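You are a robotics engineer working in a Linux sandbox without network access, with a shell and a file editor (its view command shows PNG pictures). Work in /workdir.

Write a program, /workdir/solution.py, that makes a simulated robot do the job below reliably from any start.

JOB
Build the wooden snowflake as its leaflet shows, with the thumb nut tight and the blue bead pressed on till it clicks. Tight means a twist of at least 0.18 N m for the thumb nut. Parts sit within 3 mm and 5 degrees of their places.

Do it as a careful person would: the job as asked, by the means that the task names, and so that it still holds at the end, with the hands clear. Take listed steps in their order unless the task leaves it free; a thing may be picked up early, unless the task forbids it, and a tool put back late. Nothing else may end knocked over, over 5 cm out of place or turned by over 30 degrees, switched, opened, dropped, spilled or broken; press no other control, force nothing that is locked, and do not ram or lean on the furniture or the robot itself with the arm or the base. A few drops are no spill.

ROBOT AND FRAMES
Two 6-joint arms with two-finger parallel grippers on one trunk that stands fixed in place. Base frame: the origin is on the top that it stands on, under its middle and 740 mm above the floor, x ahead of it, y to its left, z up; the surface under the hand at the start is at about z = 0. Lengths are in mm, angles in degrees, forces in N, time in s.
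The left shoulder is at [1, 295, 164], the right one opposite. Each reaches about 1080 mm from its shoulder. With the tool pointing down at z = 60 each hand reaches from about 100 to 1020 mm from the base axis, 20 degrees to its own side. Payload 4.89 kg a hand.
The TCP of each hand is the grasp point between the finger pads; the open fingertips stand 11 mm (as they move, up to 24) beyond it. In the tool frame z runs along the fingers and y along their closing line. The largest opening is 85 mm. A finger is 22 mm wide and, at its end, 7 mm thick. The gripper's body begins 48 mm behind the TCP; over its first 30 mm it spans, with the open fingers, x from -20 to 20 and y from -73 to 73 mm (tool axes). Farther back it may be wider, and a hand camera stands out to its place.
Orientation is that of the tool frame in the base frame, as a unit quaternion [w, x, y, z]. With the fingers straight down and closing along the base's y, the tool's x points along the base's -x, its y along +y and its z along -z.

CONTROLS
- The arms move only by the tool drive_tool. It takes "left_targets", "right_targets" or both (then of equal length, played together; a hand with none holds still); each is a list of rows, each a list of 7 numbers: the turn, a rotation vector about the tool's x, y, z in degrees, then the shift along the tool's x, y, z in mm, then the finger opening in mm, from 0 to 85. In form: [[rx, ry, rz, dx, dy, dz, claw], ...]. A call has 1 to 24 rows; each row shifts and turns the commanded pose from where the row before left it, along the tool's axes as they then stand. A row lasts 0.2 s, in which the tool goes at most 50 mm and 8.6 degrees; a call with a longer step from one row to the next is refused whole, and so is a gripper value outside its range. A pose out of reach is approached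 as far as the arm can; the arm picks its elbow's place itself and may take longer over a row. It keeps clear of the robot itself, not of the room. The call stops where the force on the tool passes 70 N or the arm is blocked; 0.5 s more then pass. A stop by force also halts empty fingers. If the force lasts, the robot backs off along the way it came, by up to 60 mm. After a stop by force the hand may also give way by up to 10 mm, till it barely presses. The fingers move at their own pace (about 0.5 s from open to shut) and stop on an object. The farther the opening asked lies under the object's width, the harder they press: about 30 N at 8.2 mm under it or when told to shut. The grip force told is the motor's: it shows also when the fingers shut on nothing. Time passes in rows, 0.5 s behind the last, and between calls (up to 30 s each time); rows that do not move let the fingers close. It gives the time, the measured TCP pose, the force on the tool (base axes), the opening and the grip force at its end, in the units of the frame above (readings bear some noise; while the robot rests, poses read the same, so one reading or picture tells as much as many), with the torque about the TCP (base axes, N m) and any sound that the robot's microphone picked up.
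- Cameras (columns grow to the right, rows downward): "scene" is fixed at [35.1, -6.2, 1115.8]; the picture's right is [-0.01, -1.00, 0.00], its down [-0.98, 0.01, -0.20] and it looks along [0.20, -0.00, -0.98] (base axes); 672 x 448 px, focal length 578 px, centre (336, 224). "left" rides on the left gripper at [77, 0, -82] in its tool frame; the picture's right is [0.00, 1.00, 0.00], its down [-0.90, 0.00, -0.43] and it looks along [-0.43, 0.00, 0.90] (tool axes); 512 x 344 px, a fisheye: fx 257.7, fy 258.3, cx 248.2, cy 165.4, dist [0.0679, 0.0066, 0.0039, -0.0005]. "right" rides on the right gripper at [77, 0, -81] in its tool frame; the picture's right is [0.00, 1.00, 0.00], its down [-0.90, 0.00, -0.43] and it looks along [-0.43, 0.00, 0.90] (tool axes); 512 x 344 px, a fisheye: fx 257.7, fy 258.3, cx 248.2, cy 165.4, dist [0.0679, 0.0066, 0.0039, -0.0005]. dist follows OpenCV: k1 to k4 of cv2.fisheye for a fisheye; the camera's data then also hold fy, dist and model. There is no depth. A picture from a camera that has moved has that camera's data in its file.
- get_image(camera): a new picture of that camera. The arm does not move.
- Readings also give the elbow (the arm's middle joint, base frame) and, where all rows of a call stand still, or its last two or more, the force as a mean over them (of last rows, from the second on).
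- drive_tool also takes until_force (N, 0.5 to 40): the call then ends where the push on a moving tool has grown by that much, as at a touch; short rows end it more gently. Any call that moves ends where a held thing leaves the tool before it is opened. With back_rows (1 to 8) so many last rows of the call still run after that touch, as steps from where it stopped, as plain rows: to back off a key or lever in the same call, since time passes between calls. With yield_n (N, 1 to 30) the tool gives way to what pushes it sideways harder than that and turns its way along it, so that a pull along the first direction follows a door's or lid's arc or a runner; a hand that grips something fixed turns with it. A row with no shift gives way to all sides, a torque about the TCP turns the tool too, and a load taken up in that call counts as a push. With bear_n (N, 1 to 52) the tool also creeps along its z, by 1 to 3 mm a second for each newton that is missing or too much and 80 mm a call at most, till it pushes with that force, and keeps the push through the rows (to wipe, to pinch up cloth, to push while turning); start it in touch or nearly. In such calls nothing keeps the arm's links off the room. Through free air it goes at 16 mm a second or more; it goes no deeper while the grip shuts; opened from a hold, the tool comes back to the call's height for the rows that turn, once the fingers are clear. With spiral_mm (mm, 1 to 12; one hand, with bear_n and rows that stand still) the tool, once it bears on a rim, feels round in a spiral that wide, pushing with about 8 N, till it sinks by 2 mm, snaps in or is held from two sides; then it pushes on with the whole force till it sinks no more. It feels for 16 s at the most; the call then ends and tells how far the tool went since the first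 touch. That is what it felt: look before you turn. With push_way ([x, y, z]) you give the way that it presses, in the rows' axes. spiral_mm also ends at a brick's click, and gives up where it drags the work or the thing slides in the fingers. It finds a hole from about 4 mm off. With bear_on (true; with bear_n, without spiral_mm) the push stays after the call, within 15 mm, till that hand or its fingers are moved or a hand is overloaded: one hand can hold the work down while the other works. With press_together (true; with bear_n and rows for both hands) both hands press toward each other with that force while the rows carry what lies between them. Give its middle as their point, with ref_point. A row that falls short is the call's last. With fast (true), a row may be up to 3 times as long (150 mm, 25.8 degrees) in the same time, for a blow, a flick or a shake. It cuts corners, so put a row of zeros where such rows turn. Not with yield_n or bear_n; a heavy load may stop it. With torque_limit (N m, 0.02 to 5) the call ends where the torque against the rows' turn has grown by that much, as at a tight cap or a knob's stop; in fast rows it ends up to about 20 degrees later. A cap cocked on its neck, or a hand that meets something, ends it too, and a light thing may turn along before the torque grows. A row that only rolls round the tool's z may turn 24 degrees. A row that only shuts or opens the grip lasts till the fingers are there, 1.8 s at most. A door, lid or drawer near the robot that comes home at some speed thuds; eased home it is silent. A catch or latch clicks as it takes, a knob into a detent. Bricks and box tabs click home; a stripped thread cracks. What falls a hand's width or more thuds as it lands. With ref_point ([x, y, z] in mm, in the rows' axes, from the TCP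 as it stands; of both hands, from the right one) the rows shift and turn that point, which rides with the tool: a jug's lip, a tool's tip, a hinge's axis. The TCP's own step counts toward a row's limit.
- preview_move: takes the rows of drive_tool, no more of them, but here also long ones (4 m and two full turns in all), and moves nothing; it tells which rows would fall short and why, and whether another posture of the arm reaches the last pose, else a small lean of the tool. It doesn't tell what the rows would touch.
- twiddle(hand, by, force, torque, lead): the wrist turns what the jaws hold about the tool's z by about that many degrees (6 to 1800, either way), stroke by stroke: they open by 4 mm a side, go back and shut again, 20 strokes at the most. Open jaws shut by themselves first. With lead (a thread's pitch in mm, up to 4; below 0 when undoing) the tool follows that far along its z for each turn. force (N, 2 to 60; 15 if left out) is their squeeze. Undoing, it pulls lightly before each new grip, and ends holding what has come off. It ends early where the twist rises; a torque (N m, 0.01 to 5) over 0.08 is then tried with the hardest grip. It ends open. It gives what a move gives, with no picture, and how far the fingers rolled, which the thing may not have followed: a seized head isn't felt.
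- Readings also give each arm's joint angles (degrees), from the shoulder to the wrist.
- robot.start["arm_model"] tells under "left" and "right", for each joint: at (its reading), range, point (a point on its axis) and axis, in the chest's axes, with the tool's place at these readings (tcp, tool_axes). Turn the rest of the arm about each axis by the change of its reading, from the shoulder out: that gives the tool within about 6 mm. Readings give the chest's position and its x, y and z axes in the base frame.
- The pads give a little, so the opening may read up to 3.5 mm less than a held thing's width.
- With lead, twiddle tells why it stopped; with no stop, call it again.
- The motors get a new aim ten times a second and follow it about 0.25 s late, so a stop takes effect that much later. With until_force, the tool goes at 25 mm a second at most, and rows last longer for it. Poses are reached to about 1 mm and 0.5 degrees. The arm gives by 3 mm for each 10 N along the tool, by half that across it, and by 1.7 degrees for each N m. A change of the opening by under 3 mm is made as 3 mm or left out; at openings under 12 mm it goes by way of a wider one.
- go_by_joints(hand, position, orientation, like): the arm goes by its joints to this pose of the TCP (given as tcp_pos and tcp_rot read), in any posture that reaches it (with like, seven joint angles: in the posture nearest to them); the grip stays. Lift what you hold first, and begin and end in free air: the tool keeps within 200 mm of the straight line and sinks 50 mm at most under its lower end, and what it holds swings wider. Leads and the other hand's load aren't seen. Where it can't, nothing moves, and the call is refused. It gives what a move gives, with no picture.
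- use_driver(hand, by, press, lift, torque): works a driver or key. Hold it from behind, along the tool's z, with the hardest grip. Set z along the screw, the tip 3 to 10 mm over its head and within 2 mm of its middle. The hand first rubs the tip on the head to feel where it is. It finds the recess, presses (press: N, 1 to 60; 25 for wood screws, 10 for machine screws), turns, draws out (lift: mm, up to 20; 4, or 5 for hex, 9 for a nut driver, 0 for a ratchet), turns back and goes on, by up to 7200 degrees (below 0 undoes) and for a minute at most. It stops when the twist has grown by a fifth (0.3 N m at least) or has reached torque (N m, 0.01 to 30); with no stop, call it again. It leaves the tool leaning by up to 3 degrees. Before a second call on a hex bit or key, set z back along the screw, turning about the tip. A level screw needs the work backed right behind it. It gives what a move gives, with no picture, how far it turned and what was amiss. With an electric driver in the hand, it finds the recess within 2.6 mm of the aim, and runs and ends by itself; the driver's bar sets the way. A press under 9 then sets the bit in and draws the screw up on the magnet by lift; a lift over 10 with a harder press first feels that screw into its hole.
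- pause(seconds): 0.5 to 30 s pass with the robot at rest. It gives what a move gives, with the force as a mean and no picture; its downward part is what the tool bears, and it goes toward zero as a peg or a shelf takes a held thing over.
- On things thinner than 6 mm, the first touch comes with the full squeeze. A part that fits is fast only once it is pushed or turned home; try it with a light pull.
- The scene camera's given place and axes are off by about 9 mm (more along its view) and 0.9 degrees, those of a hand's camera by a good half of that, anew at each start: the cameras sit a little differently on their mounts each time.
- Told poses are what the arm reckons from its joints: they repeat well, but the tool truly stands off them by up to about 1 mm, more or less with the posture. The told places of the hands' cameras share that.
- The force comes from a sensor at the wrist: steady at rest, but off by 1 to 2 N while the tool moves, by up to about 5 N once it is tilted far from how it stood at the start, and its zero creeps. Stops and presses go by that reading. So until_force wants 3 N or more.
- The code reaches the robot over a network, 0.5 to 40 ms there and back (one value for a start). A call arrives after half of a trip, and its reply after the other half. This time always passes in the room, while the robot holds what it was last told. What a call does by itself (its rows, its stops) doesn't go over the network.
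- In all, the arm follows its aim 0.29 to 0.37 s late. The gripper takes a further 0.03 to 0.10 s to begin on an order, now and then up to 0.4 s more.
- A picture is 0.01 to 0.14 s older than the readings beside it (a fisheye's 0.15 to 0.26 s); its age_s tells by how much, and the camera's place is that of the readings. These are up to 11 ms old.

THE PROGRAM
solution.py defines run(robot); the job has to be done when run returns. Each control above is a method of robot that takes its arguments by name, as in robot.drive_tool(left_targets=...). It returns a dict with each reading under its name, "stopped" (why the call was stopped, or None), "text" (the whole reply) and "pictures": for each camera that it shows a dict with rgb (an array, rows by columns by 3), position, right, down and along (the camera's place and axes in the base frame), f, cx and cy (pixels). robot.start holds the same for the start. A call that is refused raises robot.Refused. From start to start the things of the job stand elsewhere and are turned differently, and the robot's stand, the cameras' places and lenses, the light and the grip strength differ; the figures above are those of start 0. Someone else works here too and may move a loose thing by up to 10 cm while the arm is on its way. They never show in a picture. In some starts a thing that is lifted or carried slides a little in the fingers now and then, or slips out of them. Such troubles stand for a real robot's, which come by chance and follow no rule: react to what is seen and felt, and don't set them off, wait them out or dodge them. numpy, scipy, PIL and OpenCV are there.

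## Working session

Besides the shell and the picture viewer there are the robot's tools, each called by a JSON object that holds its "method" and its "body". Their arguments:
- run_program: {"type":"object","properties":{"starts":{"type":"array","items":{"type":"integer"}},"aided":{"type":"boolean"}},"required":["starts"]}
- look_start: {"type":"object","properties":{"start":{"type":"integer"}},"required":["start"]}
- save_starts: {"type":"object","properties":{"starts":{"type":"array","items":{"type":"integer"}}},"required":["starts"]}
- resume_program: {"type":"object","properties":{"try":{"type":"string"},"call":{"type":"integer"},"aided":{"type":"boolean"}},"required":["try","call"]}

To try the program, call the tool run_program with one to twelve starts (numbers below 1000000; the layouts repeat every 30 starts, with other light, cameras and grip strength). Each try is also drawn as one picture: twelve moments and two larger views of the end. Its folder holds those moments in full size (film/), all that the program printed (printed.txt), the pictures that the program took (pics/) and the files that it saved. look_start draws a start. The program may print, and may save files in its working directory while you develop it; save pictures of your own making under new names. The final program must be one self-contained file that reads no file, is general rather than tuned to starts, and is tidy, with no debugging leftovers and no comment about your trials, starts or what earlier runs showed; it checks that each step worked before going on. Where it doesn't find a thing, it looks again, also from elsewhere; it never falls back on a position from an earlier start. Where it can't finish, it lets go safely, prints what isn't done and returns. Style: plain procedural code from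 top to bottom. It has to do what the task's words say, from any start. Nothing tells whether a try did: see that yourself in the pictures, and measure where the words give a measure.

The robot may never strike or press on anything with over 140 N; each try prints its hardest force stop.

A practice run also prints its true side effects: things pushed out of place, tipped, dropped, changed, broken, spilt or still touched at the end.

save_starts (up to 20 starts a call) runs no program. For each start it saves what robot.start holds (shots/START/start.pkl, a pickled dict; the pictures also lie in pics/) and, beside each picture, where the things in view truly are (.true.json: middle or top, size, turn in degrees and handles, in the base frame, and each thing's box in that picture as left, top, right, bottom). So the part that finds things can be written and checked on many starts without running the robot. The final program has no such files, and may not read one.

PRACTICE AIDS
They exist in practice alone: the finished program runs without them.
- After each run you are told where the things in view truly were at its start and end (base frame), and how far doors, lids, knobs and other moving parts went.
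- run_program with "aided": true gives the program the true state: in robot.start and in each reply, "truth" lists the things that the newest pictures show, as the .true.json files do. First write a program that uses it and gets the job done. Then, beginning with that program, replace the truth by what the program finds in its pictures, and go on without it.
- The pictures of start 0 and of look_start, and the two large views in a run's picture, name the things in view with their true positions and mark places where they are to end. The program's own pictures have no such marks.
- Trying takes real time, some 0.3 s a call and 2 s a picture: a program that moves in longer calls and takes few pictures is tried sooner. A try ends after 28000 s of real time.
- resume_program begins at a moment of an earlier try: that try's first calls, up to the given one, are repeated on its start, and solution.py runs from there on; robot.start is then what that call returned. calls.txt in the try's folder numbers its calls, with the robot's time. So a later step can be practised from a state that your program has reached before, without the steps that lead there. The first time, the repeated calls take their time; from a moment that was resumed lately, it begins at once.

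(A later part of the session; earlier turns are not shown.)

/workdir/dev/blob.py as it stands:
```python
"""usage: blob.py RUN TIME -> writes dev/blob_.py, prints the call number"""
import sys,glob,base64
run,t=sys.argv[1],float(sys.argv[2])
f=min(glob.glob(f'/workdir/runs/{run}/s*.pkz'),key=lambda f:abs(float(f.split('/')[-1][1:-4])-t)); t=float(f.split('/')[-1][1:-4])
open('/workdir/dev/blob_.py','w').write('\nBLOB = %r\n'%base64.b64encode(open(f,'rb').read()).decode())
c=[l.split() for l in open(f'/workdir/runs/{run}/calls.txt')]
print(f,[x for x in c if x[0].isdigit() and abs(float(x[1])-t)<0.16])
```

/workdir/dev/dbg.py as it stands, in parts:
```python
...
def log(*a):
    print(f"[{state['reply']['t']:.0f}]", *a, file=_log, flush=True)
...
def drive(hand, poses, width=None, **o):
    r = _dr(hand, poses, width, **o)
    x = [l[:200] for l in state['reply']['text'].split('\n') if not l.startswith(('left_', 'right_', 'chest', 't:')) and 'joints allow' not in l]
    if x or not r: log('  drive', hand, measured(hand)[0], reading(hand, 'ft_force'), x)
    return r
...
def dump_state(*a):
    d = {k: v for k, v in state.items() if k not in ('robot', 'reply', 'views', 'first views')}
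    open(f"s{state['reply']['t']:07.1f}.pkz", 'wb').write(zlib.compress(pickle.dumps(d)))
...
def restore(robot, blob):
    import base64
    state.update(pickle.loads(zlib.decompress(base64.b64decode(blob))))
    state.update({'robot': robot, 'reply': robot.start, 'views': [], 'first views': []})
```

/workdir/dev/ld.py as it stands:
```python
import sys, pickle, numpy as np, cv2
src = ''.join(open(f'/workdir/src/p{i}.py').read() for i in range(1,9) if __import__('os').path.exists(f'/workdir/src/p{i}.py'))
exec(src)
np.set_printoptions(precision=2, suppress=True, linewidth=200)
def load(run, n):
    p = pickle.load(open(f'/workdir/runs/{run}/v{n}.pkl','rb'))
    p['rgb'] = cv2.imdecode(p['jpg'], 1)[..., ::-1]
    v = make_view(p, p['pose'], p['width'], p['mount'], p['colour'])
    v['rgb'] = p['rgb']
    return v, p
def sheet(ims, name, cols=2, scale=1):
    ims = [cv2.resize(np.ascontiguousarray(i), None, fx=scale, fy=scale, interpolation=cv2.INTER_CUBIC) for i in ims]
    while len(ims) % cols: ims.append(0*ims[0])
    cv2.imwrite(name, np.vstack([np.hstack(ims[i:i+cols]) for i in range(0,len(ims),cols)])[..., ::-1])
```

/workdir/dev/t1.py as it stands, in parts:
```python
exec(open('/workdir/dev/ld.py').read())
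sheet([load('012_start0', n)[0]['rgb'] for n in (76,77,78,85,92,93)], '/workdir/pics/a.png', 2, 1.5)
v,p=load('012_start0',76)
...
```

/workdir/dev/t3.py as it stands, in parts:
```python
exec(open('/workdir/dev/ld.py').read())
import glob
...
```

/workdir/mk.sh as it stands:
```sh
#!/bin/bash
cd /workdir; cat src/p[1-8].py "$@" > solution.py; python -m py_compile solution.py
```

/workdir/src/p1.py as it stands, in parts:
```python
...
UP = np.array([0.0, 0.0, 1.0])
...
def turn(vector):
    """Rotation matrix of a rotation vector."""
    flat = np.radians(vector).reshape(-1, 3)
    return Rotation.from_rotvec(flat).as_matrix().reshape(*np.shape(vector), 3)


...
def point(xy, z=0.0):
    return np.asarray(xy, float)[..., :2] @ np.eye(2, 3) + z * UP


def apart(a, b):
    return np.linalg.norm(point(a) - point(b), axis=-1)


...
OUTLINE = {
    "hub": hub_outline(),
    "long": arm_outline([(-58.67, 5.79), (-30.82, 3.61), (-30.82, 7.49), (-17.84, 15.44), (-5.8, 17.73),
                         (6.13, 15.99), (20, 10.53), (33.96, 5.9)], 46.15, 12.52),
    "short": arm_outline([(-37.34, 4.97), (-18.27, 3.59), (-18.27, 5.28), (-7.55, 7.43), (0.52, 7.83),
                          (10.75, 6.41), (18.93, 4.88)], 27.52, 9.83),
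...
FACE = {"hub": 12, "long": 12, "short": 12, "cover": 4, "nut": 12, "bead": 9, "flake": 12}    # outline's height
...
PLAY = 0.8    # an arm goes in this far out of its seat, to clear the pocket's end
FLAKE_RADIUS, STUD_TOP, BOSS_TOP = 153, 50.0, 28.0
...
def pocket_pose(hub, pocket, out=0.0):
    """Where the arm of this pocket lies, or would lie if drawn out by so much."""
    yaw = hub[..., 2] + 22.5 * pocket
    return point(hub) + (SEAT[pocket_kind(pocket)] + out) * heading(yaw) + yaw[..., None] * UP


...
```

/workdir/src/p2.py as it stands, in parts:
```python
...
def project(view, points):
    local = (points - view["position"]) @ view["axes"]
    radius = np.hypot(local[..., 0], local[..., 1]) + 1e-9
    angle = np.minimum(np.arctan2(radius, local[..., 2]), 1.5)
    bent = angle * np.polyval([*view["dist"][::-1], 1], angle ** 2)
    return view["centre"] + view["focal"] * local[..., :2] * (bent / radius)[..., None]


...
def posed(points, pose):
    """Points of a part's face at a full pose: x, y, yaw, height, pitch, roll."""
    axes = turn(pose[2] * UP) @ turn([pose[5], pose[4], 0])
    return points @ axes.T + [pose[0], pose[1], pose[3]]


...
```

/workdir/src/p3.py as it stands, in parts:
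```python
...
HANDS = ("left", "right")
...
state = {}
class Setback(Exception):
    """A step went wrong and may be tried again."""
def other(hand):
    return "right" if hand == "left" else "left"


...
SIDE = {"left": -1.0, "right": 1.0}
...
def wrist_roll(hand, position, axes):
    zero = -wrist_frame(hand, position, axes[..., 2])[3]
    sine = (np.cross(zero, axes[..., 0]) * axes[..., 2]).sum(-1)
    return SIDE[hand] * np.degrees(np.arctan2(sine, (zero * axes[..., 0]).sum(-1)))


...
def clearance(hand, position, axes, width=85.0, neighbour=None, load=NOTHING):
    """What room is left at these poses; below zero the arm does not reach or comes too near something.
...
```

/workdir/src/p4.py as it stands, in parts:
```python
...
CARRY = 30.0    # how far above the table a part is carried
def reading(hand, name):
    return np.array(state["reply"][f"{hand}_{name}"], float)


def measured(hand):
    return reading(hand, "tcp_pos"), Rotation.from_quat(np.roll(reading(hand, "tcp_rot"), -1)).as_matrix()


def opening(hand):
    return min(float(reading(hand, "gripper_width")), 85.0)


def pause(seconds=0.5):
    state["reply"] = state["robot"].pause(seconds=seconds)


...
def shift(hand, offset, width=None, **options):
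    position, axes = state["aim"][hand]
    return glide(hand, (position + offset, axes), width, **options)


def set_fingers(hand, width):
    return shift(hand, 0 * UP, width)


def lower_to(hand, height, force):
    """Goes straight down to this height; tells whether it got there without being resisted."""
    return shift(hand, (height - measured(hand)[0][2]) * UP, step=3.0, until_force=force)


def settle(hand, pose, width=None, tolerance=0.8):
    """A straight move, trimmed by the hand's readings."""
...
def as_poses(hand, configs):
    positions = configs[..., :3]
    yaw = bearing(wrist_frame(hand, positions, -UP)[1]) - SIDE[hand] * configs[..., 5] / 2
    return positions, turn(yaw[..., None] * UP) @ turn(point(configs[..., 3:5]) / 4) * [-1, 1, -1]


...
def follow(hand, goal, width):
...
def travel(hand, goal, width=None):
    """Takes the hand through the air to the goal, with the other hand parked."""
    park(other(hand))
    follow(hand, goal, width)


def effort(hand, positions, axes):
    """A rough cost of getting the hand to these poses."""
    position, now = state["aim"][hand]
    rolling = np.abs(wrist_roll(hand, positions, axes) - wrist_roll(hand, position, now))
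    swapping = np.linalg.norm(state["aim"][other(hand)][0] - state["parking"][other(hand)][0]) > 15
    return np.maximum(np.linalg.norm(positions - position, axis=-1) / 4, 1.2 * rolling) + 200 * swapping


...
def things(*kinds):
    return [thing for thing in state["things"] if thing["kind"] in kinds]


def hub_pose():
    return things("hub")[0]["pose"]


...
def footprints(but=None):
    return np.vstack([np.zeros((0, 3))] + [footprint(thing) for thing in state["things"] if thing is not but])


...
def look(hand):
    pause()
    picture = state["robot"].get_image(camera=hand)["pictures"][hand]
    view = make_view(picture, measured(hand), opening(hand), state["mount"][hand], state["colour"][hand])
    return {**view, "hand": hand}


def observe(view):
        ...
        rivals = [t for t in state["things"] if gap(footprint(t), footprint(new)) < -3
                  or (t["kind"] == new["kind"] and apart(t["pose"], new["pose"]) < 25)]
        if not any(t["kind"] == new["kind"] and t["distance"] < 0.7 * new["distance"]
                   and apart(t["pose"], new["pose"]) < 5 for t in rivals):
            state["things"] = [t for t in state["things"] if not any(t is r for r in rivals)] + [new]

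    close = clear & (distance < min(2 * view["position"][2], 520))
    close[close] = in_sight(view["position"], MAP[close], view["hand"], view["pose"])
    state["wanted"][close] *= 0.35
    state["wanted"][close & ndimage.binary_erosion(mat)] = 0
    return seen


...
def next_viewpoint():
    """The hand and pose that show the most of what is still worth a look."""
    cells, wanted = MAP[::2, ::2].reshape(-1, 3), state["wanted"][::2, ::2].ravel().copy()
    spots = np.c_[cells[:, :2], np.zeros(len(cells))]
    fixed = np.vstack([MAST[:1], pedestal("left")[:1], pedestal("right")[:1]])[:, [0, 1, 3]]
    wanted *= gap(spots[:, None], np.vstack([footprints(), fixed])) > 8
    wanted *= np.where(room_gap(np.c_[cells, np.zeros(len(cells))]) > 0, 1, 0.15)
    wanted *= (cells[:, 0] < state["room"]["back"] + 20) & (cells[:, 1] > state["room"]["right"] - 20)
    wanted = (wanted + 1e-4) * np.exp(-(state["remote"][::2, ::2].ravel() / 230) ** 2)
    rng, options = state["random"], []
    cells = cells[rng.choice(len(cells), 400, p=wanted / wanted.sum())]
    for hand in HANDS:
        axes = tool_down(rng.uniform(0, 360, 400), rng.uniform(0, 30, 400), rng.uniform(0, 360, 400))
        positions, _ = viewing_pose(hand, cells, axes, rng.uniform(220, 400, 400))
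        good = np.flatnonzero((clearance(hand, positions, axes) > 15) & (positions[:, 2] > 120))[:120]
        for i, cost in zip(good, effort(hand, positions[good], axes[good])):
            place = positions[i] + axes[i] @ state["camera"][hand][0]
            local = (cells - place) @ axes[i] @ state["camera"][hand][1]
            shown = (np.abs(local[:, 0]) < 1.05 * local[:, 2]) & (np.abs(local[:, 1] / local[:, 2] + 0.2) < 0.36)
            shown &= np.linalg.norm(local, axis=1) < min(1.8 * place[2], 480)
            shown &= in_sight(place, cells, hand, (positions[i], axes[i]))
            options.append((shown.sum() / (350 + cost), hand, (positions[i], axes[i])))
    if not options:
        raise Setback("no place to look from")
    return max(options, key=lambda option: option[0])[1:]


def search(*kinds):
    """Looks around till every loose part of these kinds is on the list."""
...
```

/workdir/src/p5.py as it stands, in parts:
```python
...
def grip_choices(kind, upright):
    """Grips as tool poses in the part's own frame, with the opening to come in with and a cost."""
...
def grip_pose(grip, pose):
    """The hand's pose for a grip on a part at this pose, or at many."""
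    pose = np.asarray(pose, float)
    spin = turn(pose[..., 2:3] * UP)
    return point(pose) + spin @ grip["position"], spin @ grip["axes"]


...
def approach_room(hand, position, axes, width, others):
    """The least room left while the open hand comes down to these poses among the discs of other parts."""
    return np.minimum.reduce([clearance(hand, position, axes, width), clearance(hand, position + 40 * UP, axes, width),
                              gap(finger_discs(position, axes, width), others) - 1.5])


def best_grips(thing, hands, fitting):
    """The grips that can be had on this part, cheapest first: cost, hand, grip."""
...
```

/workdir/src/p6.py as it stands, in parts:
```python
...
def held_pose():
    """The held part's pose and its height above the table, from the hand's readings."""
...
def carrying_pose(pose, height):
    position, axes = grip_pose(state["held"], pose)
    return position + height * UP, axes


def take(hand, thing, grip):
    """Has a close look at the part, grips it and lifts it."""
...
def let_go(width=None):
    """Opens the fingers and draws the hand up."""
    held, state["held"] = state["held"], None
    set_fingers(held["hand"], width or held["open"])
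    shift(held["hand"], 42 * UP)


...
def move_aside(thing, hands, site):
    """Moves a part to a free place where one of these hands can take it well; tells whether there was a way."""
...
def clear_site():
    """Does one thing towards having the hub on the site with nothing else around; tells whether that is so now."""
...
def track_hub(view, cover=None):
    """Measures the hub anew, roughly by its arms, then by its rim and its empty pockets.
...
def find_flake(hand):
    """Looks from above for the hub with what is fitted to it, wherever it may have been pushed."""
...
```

```bash
cd /workdir && grep -B5 -A2 '!!' runs/014_start0/log.txt | awk -F'[][]' '$2>400' | cut -c1-300; echo; grep -B6 -A2 '!!' runs/014_start5/log.txt | cut -c1-300; tail -18 runs/014_start5/log.txt | cut -c1-110
```

```text
[526] obs 58 left [312.  93. 140.] seen s list bchlllllnssssssss
[529]   lineup 0.9 [0.68 0.19] 0.51
[531]   fit 59 long d [-0.12  0.08] -0.06 z -0.0 [0. 0.] vis 0.65 fit 1.0 20
[533] SEATED left 0
[537] obs 60 left [466. 395. 187.] seen ll list bchlllllnssssssss
[545] !! fit_arm: the fingers missed the long part
[548] obs 61 left [461. 460. 187.] seen l list bchlllllnssssssss
[556] took left long [514.49 477.2   16.09] cost 0 w 35.6 29.5 [-4.72 -0.02 24.7 ]
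[590]   lineup 5.3 [-0.42  0.26] 0.26
[593]   fit 66 long d [ 0.1  -0.03] -0.05 z 0.0 [0. 0.] vis 0.65 fit 1.0 20
[595] SEATED left 10
[595] plan left 3 [[249.0, -9.0, 68.0], [411.0, 214.0, 98.0], [543.0, 400.0, 102.0]]
[600] obs 67 left [465. 395. 190.] seen  list bchlllnssssssss
[600] !! fit_arm: the long part is not where it was
[603] obs 68 left [466. 502. 370.] seen l list bchlllnssssssss
[607] obs 69 left [382. 394. 188.] seen l list bchlllnssssssss

[252]   lineup 0.0 [-0.19  0.21] -0.06
[255]   fit 32 long d [ 0.38 -0.39] -0.91 z 0.0 [ 0. -0.] vis 0.64 fit 0.93 22
[257] SEATED left 4
[260] obs 33 left [156. 128. 190.] seen l list bchllllnssssssss
[267] took left long [129.95 169.67 126.27] cost 0 w 35.6 27.3 [-5.91  0.07 25.3 ]
[269]   drive left [251.  185.4  55.5] [-1.4 -0.2  0.3] ['stopped in row 5 (left hand): the held thing left the tool; the commanded pose is now the measured one']
[269] !! fit_arm: the left hand was stopped on its way
[274] obs 34 left [302.  -3. 328.] seen lll list bchllllnssssssss
[278] obs 35 left [201. 126. 189.] seen l list bchllllnssssssss
--
[295]   fit 37 long d [-0.27  0.26] 0.05 z -0.0 [ 0. -0.] vis 0.64 fit 1.0 22
[298] SEATED left 2
[309] obs 38 right [538. 358. 175.] seen l list bchlllnssssssss
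[318] took right long [489.   355.05 186.27] cost 0 w 35.6 26.6 [-5.49 -0.05 24.7 ]
[324]   fit 39 long d [-0.99  0.73] 0.53 z 4.1 [-0.11  0.05] vis 0.86 fit 0.95 71
[324]   fit 39 long d [-0.99  0.73] 0.53 z 4.1 [-0.11  0.05] vis 0.86 fit 0.95 71
[324] !! fit_arm: the arm has shifted in the fingers
[330] put [520.   270.   348.68]
[332] obs 40 right [474. 283. 176.] seen l list bchlllnssssssss
--
[572] SEATED left 15
[581] obs 69 right [ 631. -445.  176.] seen s list bchnss
[588] took right short [ 604.1  -405.27  124.88] cost 0 w 19.6 27.0 [26.99 -0.02 26.2 ]
[588] plan right 3 [[587.0, -383.0, 56.0], [513.0, -195.0, 56.0], [414.0, 258.0, 56.0]]
[593]   fit 70 short d [ 1.19 -0.65] 6.62 z -0.22 [0.15 0.01] vis 0.99 fit 0.18 68
[593]   fit 70 short d [10.94  2.03] 4.61 z -0.33 [-0.02  0.01] vis 0.82 fit 0.25 68
[593] !! fit_arm: the arm has shifted in the fingers
[601] put [420.   320.   347.75]
[603] obs 71 right [375. 334. 175.] seen s list bchnss
--
[618]   fit 73 short d [0.17 0.2 ] -0.29 z 0.0 [-0. -0.] vis 0.95 fit 1.0 42
[620] SEATED right 3
[624] obs 74 right [  72. -149.  176.] seen s list bchns
[633] took right short [  33.17 -161.46  282.83] cost 300 w 74.8 33.2 [ 0.02  3.06 20.4 ]
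[639] put [190.   -90.   294.28]
[644] obs 75 right [173. -44. 176.] seen s list bchns
[652] !! fit_arm: the short part slipped out
[657] obs 76 right [ 98.  84. 283.] seen sc list bchns
[660] obs 77 right [174. -46. 176.] seen s list bchns
[685] hub 80 [376.92 126.46   6.28]
[685] obs 80 right [428.  73. 262.] seen  list bchn
[685]   fit 80 long d [ 0.98 -0.21] -0.09 z -0.0 [0. 0.] vis 1.0 fit 0.96 112
[685]   fit 80 short d [ 1.47 -0.33] -0.64 z -0.0 [0. 0.] vis 1.0 fit 1.0 72
[685]   fit 80 long d [-0.27 -0.46] -0.6 z 0.0 [0. 0.] vis 1.0 fit 0.97 112
[685]   fit 80 short d [0.4  0.39] 0.29 z -0.0 [ 0. -0.] vis 1.0 fit 1.0 72
[685]   fit 80 long d [ 0.12 -0.42] -0.06 z 0.0 [-0.  0.] vis 1.0 fit 0.97 112
[685]   fit 80 short d [ 1.2  -0.33] 0.22 z -0.0 [0. 0.] vis 1.0 fit 1.0 72
[685]   fit 80 long d [0.83 0.53] 0.34 z 0.0 [-0. -0.] vis 1.0 fit 0.98 112
[685]   fit 80 short d [1.26 0.  ] 0.06 z -0.0 [0. 0.] vis 1.0 fit 1.0 72
[685]   fit 80 long d [0.21 0.21] 0.63 z 0.0 [-0. -0.] vis 0.95 fit 0.97 112
[685]   fit 80 short d [-0.12 -0.21] -0.16 z 0.0 [ 0. -0.] vis 1.0 fit 1.0 72
[685]   fit 80 long d [0.43 0.48] 0.85 z 0.0 [ 0. -0.] vis 1.0 fit 0.96 112
[685]   fit 80 short d [ 0.8  -0.26] 0.44 z 0.0 [ 0. -0.] vis 1.0 fit 1.0 72
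[685]   fit 80 long d [0.47 0.31] 0.81 z 0.0 [ 0. -0.] vis 0.93 fit 0.94 112
[685]   fit 80 short d [0.62 0.05] 0.46 z -0.0 [ 0. -0.] vis 0.96 fit 1.0 72
[685]   fit 80 long d [ 0.95 -0.15] 0.22 z 0.0 [-0. -0.] vis 0.57 fit 1.0 112
[685]   fit 80 short d [ 1.19 -0.38] -0.58 z 0.0 [0. 0.] vis 1.0 fit 1.0 72
```

```bash
cd /workdir && cat > dev/sh.py <<'EOF'
exec(open('/workdir/dev/ld.py').read())
run=sys.argv[1]; ns=list(map(int,sys.argv[2:]))
ims=[]
for n in ns:
    im=load(run,n)[0]['rgb'].copy(); cv2.putText(im,str(n),(4,16),0,0.5,(255,0,0),1); ims.append(im)
sheet(ims,'/workdir/pics/a.png',3 if len(ns)>4 else 2,1 if len(ns)>4 else 1.4)
EOF
python dev/sh.py 014_start0 3 14 17 19 26 46 60 61 69; grep "took.*long" runs/014_start0/log.txt | cut -c1-60
```

```text
[403] took left long [379.13 182.17  24.92] cost 0 w 35.6 29
[482] took left long [459.58 170.22  83.39] cost 0 w 35.6 28
[504] took left long [428.9  274.16 352.9 ] cost 0 w 35.6 24
[524] took left long [431.91 337.96   4.86] cost 0 w 35.6 23
[556] took left long [514.49 477.2   16.09] cost 0 w 35.6 29
[578] took left long [284.73 280.73   2.92] cost 0 w 35.6 23
[615] took left long [438.04 395.68  -0.17] cost 0 w 35.6 23
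[642] took left long [156.29 317.35 109.35] cost 168 w 35.6 
[662] took left long [400.05 260.07 131.68] cost 0 w 35.6 25
[685] took left long [306.29 422.47 297.23] cost 40 w 24.8 2
[706] took left long [390.23 390.12 -98.7 ] cost 0 w 35.6 29
```

View /workdir/pics/a.png

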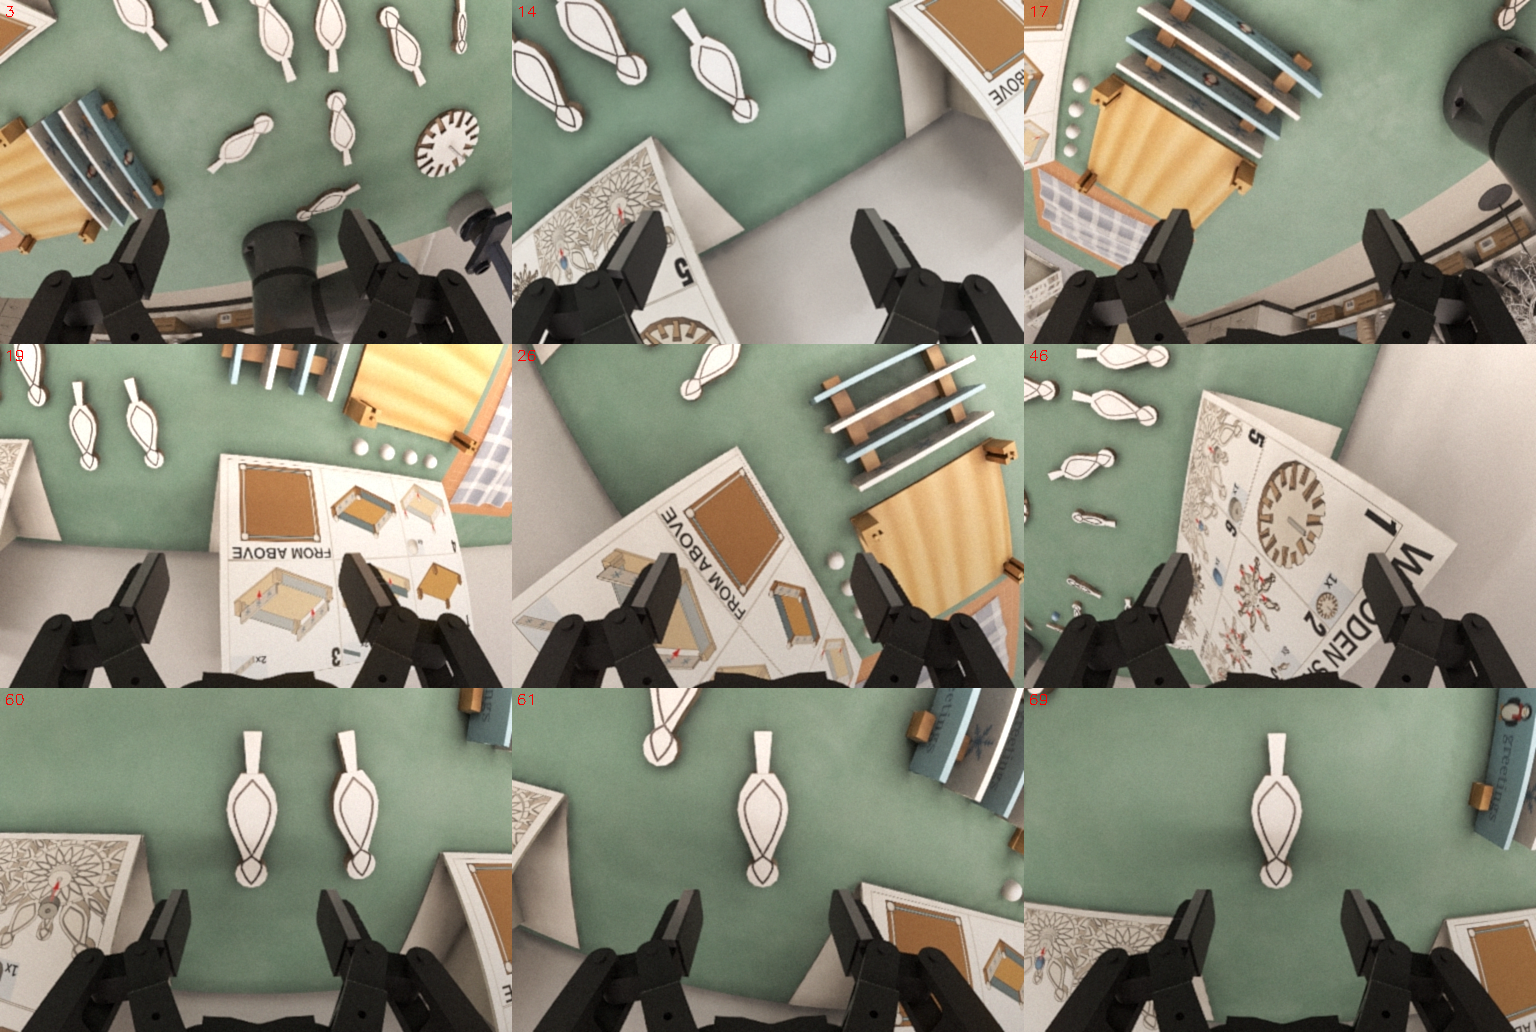

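```bash
cd /workdir && cat > dev/ed.py <<'EOF'
def sub(path, old, new, count=1):
    s=open(path).read(); assert old in s, (path, old); open(path,'w').write(s.replace(old,new,count))
p1,p2,p3,p4,p5,p6,p7,p8=[f'/workdir/src/p{i}.py' for i in range(1,9)]
EOF
python - <<'EOF'
exec(open('/workdir/dev/ed.py').read())
sub(p4,'''    state["wanted"][close] *= 0.35
    state["wanted"][close & ndimage.binary_erosion(mat)] = 0
''','''    state["wanted"][close & ndimage.binary_erosion(clear, iterations=7)] *= 0.2
    state["wanted"][close & ndimage.binary_erosion(mat)] = 0
''')
sub(p4,'''    wanted = (wanted + 1e-4) * np.exp(-(state["remote"][::2, ::2].ravel() / 230) ** 2)
''','''    islands = ndimage.binary_closing(state["mat"], iterations=3) & ~state["mat"]
    wanted = (wanted + 1e-4) * (np.exp(-(state["remote"] / 230) ** 2) * (1 + 30 * islands))[::2, ::2].ravel()
''')
sub(p4,'''        good = np.flatnonzero((clearance(hand, positions, axes) > 15) & (positions[:, 2] > 120))[:120]
''','''        handy = (positions > [150, -np.inf, 120]).all(1) & (SIDE[hand] * positions[:, 1] < 120)
        good = np.flatnonzero(handy & (clearance(hand, positions, axes) > 20))[:120]
''')
open(p7,'w').write('''# ---------------------------------------------------------------- cover, nut and bead

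ABOVE_STUD = STUD_TOP + 8


def stud_poses(hand, grip):
    """The poses over the stud at which this hand can both look and set a round part on, handiest first."""
    poses = point(hub_pose()) + np.arange(0, 360, 10.0)[:, None] * UP
    positions, axes = grip_pose(grip, poses)
    room = np.minimum(clearance(hand, positions + 12 * UP, axes, 85.0),
                      clearance(hand, positions + ABOVE_STUD * UP - 70 * axes[..., 0], axes, grip["open"]))
    cost = effort(hand, positions, axes) + 15 * np.maximum(15 - room, 0)
    return poses[room > 2][np.argsort(cost[room > 2])]


def fetch(kind):
    """Does one thing towards holding this round part ready for the stud; returns the hand once it does."""
    if not clear_site():
        return None
    search(kind)
    thing = min(things(kind), key=lambda t: apart(t["pose"], hub_pose()))
    hands = [hand for hand in HANDS if len(stud_poses(hand, grip_choices(kind, True)[0]))]
    options = best_grips(thing, hands, True)
    if not options:
        if not hands or not move_aside(thing, hands, hub_pose()):
            raise Setback(f"the {kind} cannot be reached")
        return None
    _, hand, grip = options[0]
    take(hand, thing, grip)
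    return hand


''')
EOF
python dev/blob.py 014_start5 685
cat > dev/x2.py <<'EOF'

def hover(kind, aside):
    hand = None
    while not hand: hand = fetch(kind)
    look(hand)
    pose = stud_poses(hand, state["held"])[0]
    position, axes = carrying_pose(pose, ABOVE_STUD)
    for a in aside:
        travel(hand, (position - a * axes[:, 0], axes))
        view = look(hand)
        p, h = held_pose()
        shape = cv2.convexHull(project(view, posed(point(OUTLINE[kind]) * 1.2, [*p, h + FACE[kind], 0, 0])).astype(np.float32))
        try: track_hub(view, shape)
        except Setback as e: log(e)
        log(kind, 'held', p, h)
    settle(hand, carrying_pose(np.r_[hub_pose()[:2], pose[2]], ABOVE_STUD - 4), tolerance=0.6)
    look(hand)
    log('err', held_pose()[0][:2] - hub_pose()[:2])
    return hand

def run(robot):
    restore(robot, BLOB)
    hand = hover("cover", (70, 45))
    ok = lower_to(hand, measured(hand)[0][2] - held_pose()[1] + 12, 6); log(ok, held_pose())
    look(hand)
    state["loose"]["cover"] = 0; let_go(); dump_state()
    hand = hover("nut", (45, 20))
    ok = lower_to(hand, measured(hand)[0][2] - held_pose()[1] + 28, 6); log(ok, held_pose())
    look(hand)
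    state["loose"]["nut"] = 0; let_go(); dump_state()
    look(hand)
    find_flake(hand); dump_state()
EOF
./mk.sh dev/dbg.py dev/blob_.py dev/x2.py
```

```text
/workdir/runs/014_start5/s00684.6.pkz [['474', '684.6', 's', 'pause'], ['475', '684.6', 's', 'get_image']]
```

{"method": "resume_program", "body": {"try": "runs/014_start5", "call": 475}}

```text
start 5: the program ran to its end; ended at 751 s after 57 calls; force stops 0; side effects: none; picture: runs/015_start5/film.png
truly, at the start (base frame, mm): snowflake hub middle [409.0, 119.0, 25.0], turned -83.0 degrees; long snowflake arm middle [222.0, -51.0, 6.0], turned 62.0 degrees; short snowflake arm middle [336.0, -14.0, 6.0], turned -156.0 degrees; long snowflake arm middle [250.0, 234.0, 6.0], turned -173.0 degrees; short snowflake arm middle [485.0, -35.0, 6.0], turned 24.0 degrees; long snowflake arm middle [193.0, 324.0, 6.0], turned -31.0 degrees; short snowflake arm middle [374.0, -284.0, 6.0], turned -120.0 degrees; long snowflake arm middle [298.0, 448.0, 6.0], turned -12.0 degrees; short snowflake arm middle [275.0, -284.0, 6.0], turned -42.0 degrees; long snowflake arm middle [333.0, 310.0, 6.0], turned 166.0 degrees; long snowflake arm middle [155.0, 70.0, 6.0], turned 176.0 degrees; short snowflake arm middle [322.0, -386.0, 6.0], turned 164.0 degrees; long snowflake arm middle [488.0, 353.0, 6.0], turned -174.0 degrees; short snowflake arm middle [603.0, -406.0, 6.0], turned 125.0 degrees; long snowflake arm middle [543.0, 438.0, 6.0], turned 8.0 degrees; short snowflake arm middle [474.0, -115.0, 6.0], turned -107.0 degrees
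truly, at the end (base frame, mm): snowflake hub middle [376.0, 126.0, 25.0], turned -84.0 degrees; long snowflake arm middle [302.0, 184.0, 6.0], turned 142.0 degrees; short snowflake arm middle [353.0, 46.0, 6.0], turned -106.0 degrees; long snowflake arm middle [435.0, 198.0, 6.0], turned 51.0 degrees; short snowflake arm middle [449.0, 165.0, 6.0], turned 28.0 degrees; long snowflake arm middle [387.0, 32.0, 6.0], turned -83.0 degrees; short snowflake arm middle [305.0, 86.0, 6.0], turned -152.0 degrees; long snowflake arm middle [450.0, 66.0, 6.0], turned -39.0 degrees; short snowflake arm middle [456.0, 102.0, 6.0], turned -17.0 degrees; long snowflake arm middle [366.0, 219.0, 6.0], turned 96.0 degrees; short snowflake arm middle [337.0, 198.0, 6.0], turned 119.0 degrees; long snowflake arm middle [283.0, 115.0, 6.0], turned -173.0 degrees; short snowflake arm middle [297.0, 149.0, 6.0], turned 164.0 degrees; long snowflake arm middle [470.0, 136.0, 6.0], turned 6.0 degrees; short snowflake arm middle [399.0, 204.0, 6.0], turned 74.0 degrees; long snowflake arm middle [317.0, 52.0, 6.0], turned -128.0 degrees
```

```bash
cd /workdir; cut -c1-250 runs/015_start5/log.txt; ls runs/015_start5; head -3 runs/015_start5/calls.txt; tail -2 runs/015_start5/calls.txt; python dev/sh.py 015_start5 2 3 4 5 6 8 9 10 11 12 13 14
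```

```text
[690] obs 1 right [ 441. -293.  169.] seen cnb list bchn
[698] took right cover [ 488.08 -296.87    0.  ] cost 0 w 33.7 33.3 [ 0.73  0.04 29.4 ]
[703]   fit 3 flake d [ 0.35 -0.2 ] -0.07 z -0.0 [-0. -0.] vis 0.41 fit 0.68 494
[703]   fit 3 hub d [-0.24  0.24] 0.16 z 0.0 [ 0. -0.] vis 0.4 fit 1.0 50
[703] hub 3 [377.03 126.52   6.22]
[703] cover held [430.52  82.13 -39.9 ] 58.300000000000004
[705]   fit 4 flake d [ 0.38 -0.1 ] 0.02 z -0.0 [-0. -0.] vis 0.49 fit 0.59 459
[705]   fit 4 hub d [-0.34  0.26] 0.06 z 0.0 [0. 0.] vis 0.5 fit 1.0 40
[705] hub 4 [377.05 126.69   6.24]
[705] cover held [412.22  96.93 -39.9 ] 57.1
[709] err [0.36 0.24]
[712] True (array([376.82, 127.03, -39.9 ]), np.float64(12.100000000000001))
[720] obs 7 right [ 416. -403.  175.] seen n list bhn
[727] took right nut [ 463.4  -406.13    0.  ] cost 0 w 27.3 34.0 [ 0.08  0.14 26.1 ]
[735]   fit 9 flake d [ 0.02 -0.22] 0.1 z -0.0 [ 0. -0.] vis 0.52 fit 0.69 676
[735]   fit 9 hub d [-0.18  0.49] -0.02 z 0.0 [-0.  0.] vis 0.76 fit 0.98 75
[735] hub 9 [376.87 126.94   6.33]
[735] nut held [332.5  133.93 170.02] 56.1
[737]   fit 10 flake d [ 0.35 -0.83] -0.03 z -0.0 [ 0. -0.] vis 0.59 fit 0.76 698
[737]   fit 10 hub d [-0.21  0.61] 0.08 z 0.0 [-0. -0.] vis 0.87 fit 1.0 70
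[737] hub 10 [377.03 126.74   6.3 ]
[737] nut held [357.9  130.33 170.02] 58.1
[742] err [-0.73 -0.01]
[744]   drive right [376.4 126.7  75.5] [1.2 1.  0.1] ["stopped in row 4 (right hand): the force on the tool changed by as much as was asked; the commanded pose now lies on the row's line, as far along as the tool got"]
[744] False (array([376.5 , 126.83, 169.79]), np.float64(49.400000000000006))
[751]   fit 14 flake d [ 0.26 -0.47] 0.27 z -0.0 [0. 0.] vis 0.94 fit 0.93 736
[751]   fit 14 hub d [0.09 0.66] -0.04 z 0.0 [-0. -0.] vis 1.0 fit 1.0 80
[751] hub 14 [377.35 126.96   6.27]
[751] obs 14 right [450. 107. 262.] seen  list bh
calls.txt
film
film.png
log.txt
pics
printed.txt
s00715.5.pkz
s00746.8.pkz
s00750.8.pkz
solution.py
v1.pkl
v10.pkl
v11.pkl
v12.pkl
v13.pkl
v14.pkl
v2.pkl
v3.pkl
v4.pkl
v5.pkl
v6.pkl
v7.pkl
v8.pkl
v9.pkl
1 5.5 s drive_tool
2 11.2 s drive_tool
3 12.1 s drive_tool
531 750.8 s pause
532 750.8 s get_image
```

View /workdir/pics/a.png

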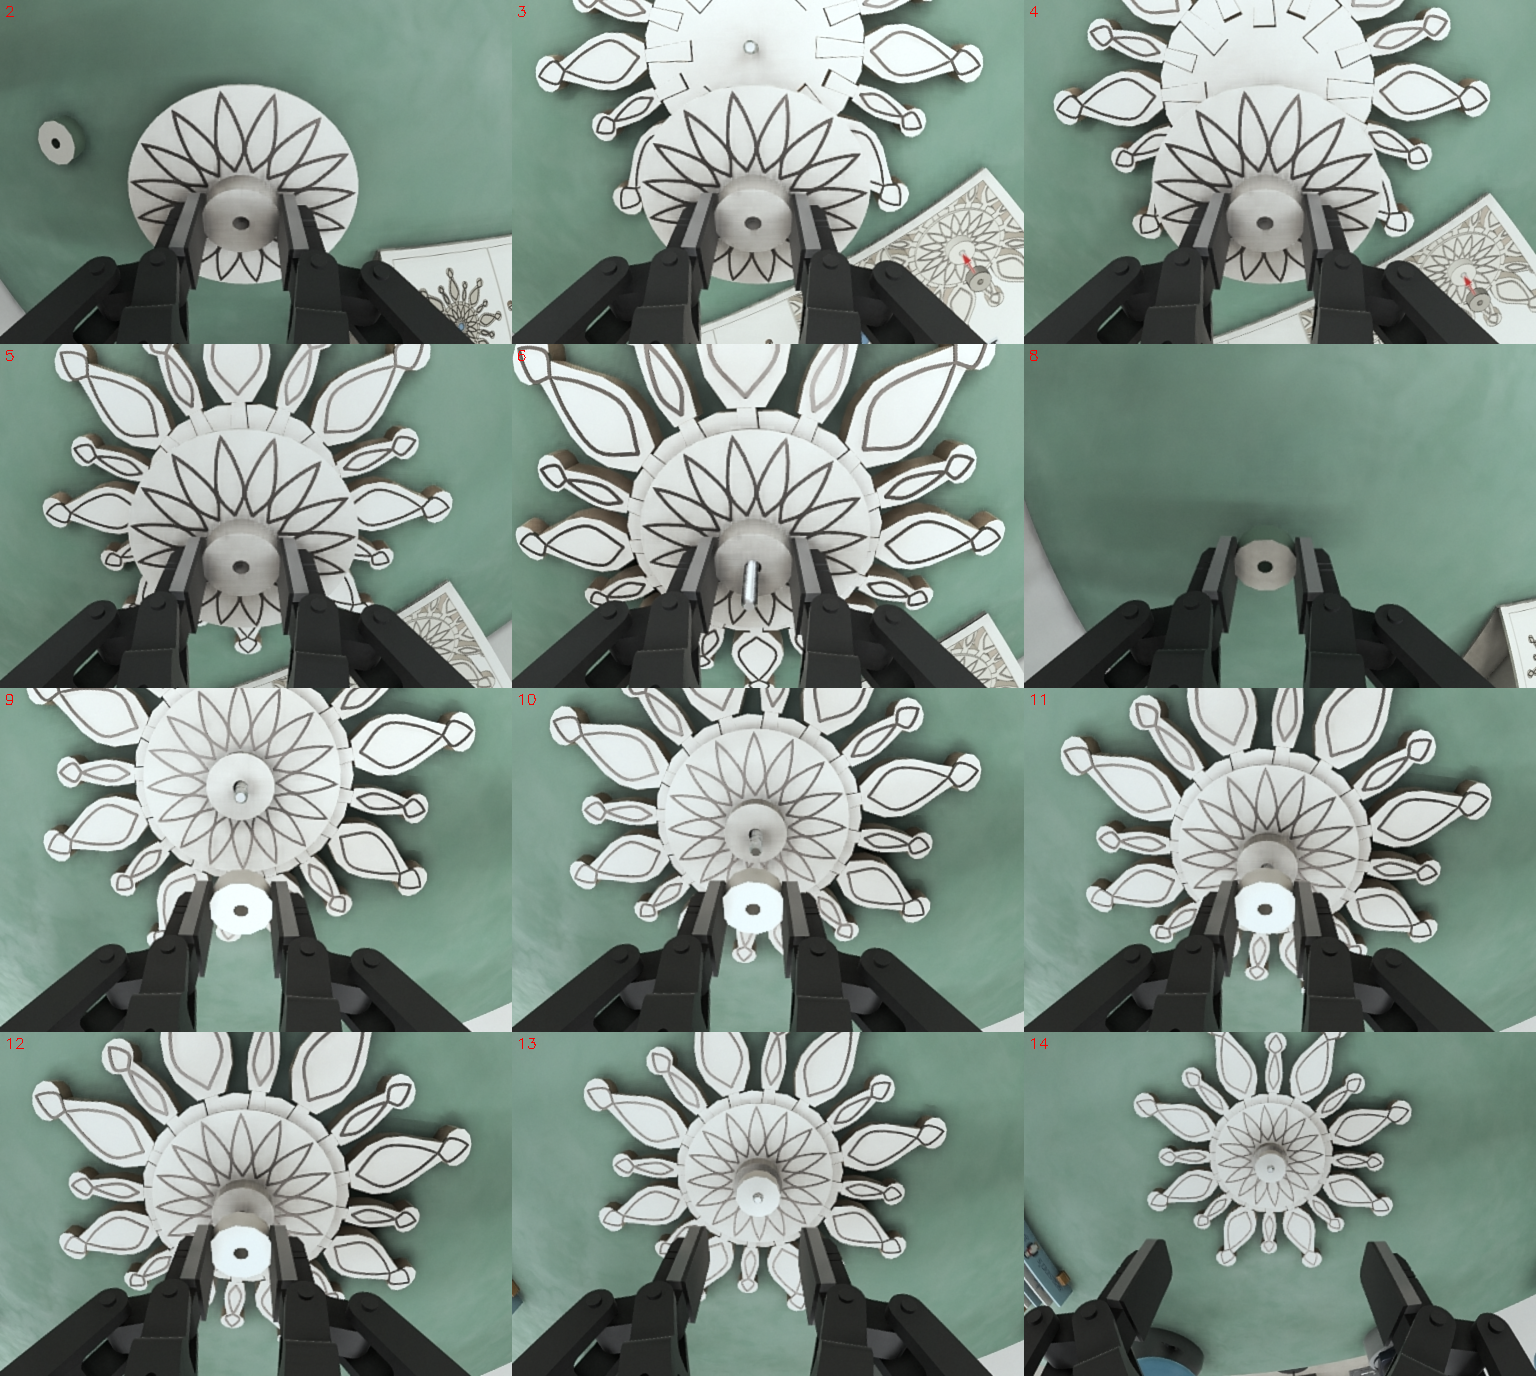

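```bash
cd /workdir && cat >> src/p7.py <<'EOF'
def turning_poses(hand, angles, height):
    """The hand upright over the stud, rolled clockwise by these angles from the middle of the wrist's range."""
    return as_poses(hand, np.array([[*hub_pose()[:2], height, 0, 0, 2 * SIDE[hand] * angle] for angle in angles]))


def choose_hold():
    """The hand to turn the nut and its stroke, and the pocket and grip by which the other stops the snowflake."""
    angles, options = np.arange(-150, 151, 15.0), []
    grips = [grip for grip in grip_choices("long", False) if grip["along"] > 40 and grip["open"] < 35]
    for hand, pocket, grip in itertools.product(HANDS, range(0, 16, 2), grips):
        pose = grip_pose(grip, pocket_pose(hub_pose(), pocket, PLAY))
        room = approach_room(other(hand), *pose, grip["open"], footprints(things("hub")[0]))
        if room > 2:
            free = np.minimum(*(clearance(hand, *turning_poses(hand, angles, z), 45.0, pose) for z in (54, 100)))
            for stroke, in ndimage.find_objects(ndimage.label(free > 5)[0]):
                worth = np.ptp(angles[stroke]) + 4 * min(room, 15) + 4 * min(np.median(free[stroke]), 50)
                worth -= grip["cost"] / 4 + state["random"].uniform(0, 60 * state["tries"])
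                options.append((worth, hand, angles[stroke][[0, -1]], pocket, grip))
    options = [option for option in options if np.ptp(option[2]) >= 60]
    if not options:
        raise Setback("the hands cannot both work at the snowflake")
    return max(options, key=lambda option: option[0])[1:]


def straddle(hand, grip, pose):
    """Sets the open fingers down on both sides of a fitted arm."""
    position, axes = grip_pose(grip, pose)
    travel(hand, (position + (CARRY + 5) * UP, axes), grip["open"])
    settle(hand, (position + 16 * UP, axes))
    if not lower_to(hand, position[2], 7):
        raise Setback("the fingers came down on an arm")


EOF
python dev/blob.py 015_start5 751
cat > dev/x3.py <<'EOF'

def mz(hand):
    return -reading(hand, "moment")[2]
def run(robot):
    restore(robot, BLOB)
    hand, stroke, pocket, grip = choose_hold(); log(hand, stroke, pocket, grip['cost'], grip['axes'])
    find_flake(other(hand))
    straddle(other(hand), grip, pocket_pose(hub_pose(), pocket, PLAY))
    angle = np.clip(0, *stroke)
    p, a = turning_poses(hand, [angle], 100)
    follow(hand, (p[0], a[0]), 60); track_hub(look(hand))
    z = 59.0
    p, a = turning_poses(hand, [stroke[0]], 85)
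    follow(hand, (p[0], a[0]), 39)
    settle(hand, (p[0], a[0]), tolerance=0.6)
    lower_to(hand, z, 7); dump_state()
    for k in range(9):
        set_fingers(hand, 18); pause(); log('grip', opening(hand), measured(hand)[0], reading(hand, 'ft_force'), reading(hand, 'moment'))
        look(hand)
        angles = np.arange(stroke[0], stroke[1] + 1, 7.5)[1:]
        for part in np.array_split(angles, 4):
            p, a = turning_poses(hand, part, z)
            p[:, 2] -= (part - stroke[0]) / 360
            ok = drive(hand, list(zip(p, a)), torque_limit=0.1)
            log('  turn', wrist_roll(hand, *measured(hand)).round(1), opening(hand), measured(hand)[0], reading(hand, 'ft_force'), reading(hand, 'moment'), reading(other(hand), 'ft_force'))
            if not ok: break
        if not ok: break
        z -= np.ptp(stroke) / 360
        set_fingers(hand, 39)
        angles = np.linspace(stroke[1], stroke[0], 16)[1:]
        shift(hand, (z - state["aim"][hand][0][2]) * UP)
        p, a = turning_poses(hand, angles, z)
        drive(hand, list(zip(p, a)))
    pause(); look(hand); dump_state()
    log('end', wrist_roll(hand, *measured(hand)).round(1), reading(hand, 'moment'))
    for k in range(12):
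        p, a = state["aim"][hand]
        drive(hand, [(p, a @ turn(2 * UP))] * 4)
        log('  step', wrist_roll(hand, *measured(hand)).round(1), opening(hand), reading(hand, 'ft_force'), reading(hand, 'moment'), reading(other(hand), 'ft_force'))
        if abs(reading(hand, 'moment')[2]) > 0.3: break
    look(hand); look(other(hand)); dump_state()
EOF
./mk.sh dev/dbg.py dev/blob_.py dev/x3.py
```

```text
/workdir/runs/015_start5/s00750.8.pkz [['531', '750.8', 's', 'pause'], ['532', '750.8', 's', 'get_image']]
```

{"method": "resume_program", "body": {"try": "runs/015_start5", "call": 532}}

```text
start 5: the program ran to its end; ended at 948 s after 109 calls; force stops 0; side effects: flake long is still touched; flake nut is still touched; picture: runs/016_start5/film.png
truly, at the start (base frame, mm): snowflake hub middle [409.0, 119.0, 25.0], turned -83.0 degrees; long snowflake arm middle [222.0, -51.0, 6.0], turned 62.0 degrees; short snowflake arm middle [336.0, -14.0, 6.0], turned -156.0 degrees; long snowflake arm middle [250.0, 234.0, 6.0], turned -173.0 degrees; short snowflake arm middle [485.0, -35.0, 6.0], turned 24.0 degrees; long snowflake arm middle [193.0, 324.0, 6.0], turned -31.0 degrees; short snowflake arm middle [374.0, -284.0, 6.0], turned -120.0 degrees; long snowflake arm middle [298.0, 448.0, 6.0], turned -12.0 degrees; short snowflake arm middle [275.0, -284.0, 6.0], turned -42.0 degrees; long snowflake arm middle [333.0, 310.0, 6.0], turned 166.0 degrees; long snowflake arm middle [155.0, 70.0, 6.0], turned 176.0 degrees; short snowflake arm middle [322.0, -386.0, 6.0], turned 164.0 degrees; long snowflake arm middle [488.0, 353.0, 6.0], turned -174.0 degrees; short snowflake arm middle [603.0, -406.0, 6.0], turned 125.0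 degrees; long snowflake arm middle [543.0, 438.0, 6.0], turned 8.0 degrees; short snowflake arm middle [474.0, -115.0, 6.0], turned -107.0 degrees
truly, at the end (base frame, mm): snowflake hub middle [376.0, 125.0, 25.0], turned -87.0 degrees; long snowflake arm middle [305.0, 187.0, 6.0], turned 140.0 degrees; short snowflake arm middle [350.0, 47.0, 6.0], turned -107.0 degrees; long snowflake arm middle [439.0, 197.0, 6.0], turned 49.0 degrees; short snowflake arm middle [453.0, 163.0, 6.0], turned 27.0 degrees; long snowflake arm middle [383.0, 31.0, 6.0], turned -85.0 degrees; short snowflake arm middle [303.0, 89.0, 6.0], turned -152.0 degrees; long snowflake arm middle [449.0, 62.0, 6.0], turned -41.0 degrees; short snowflake arm middle [457.0, 98.0, 6.0], turned -18.0 degrees; long snowflake arm middle [370.0, 219.0, 6.0], turned 95.0 degrees; short snowflake arm middle [340.0, 198.0, 6.0], turned 118.0 degrees; long snowflake arm middle [283.0, 118.0, 6.0], turned -175.0 degrees; short snowflake arm middle [299.0, 151.0, 6.0], turned 163.0 degrees; long snowflake arm middle [474.0, 131.0, 6.0], turned 4.0 degrees; short snowflake arm middle [403.0, 203.0, 6.0], turned 73.0 degrees; long snowflake arm middle [315.0, 54.0, 6.0], turned -130.0 degrees
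```

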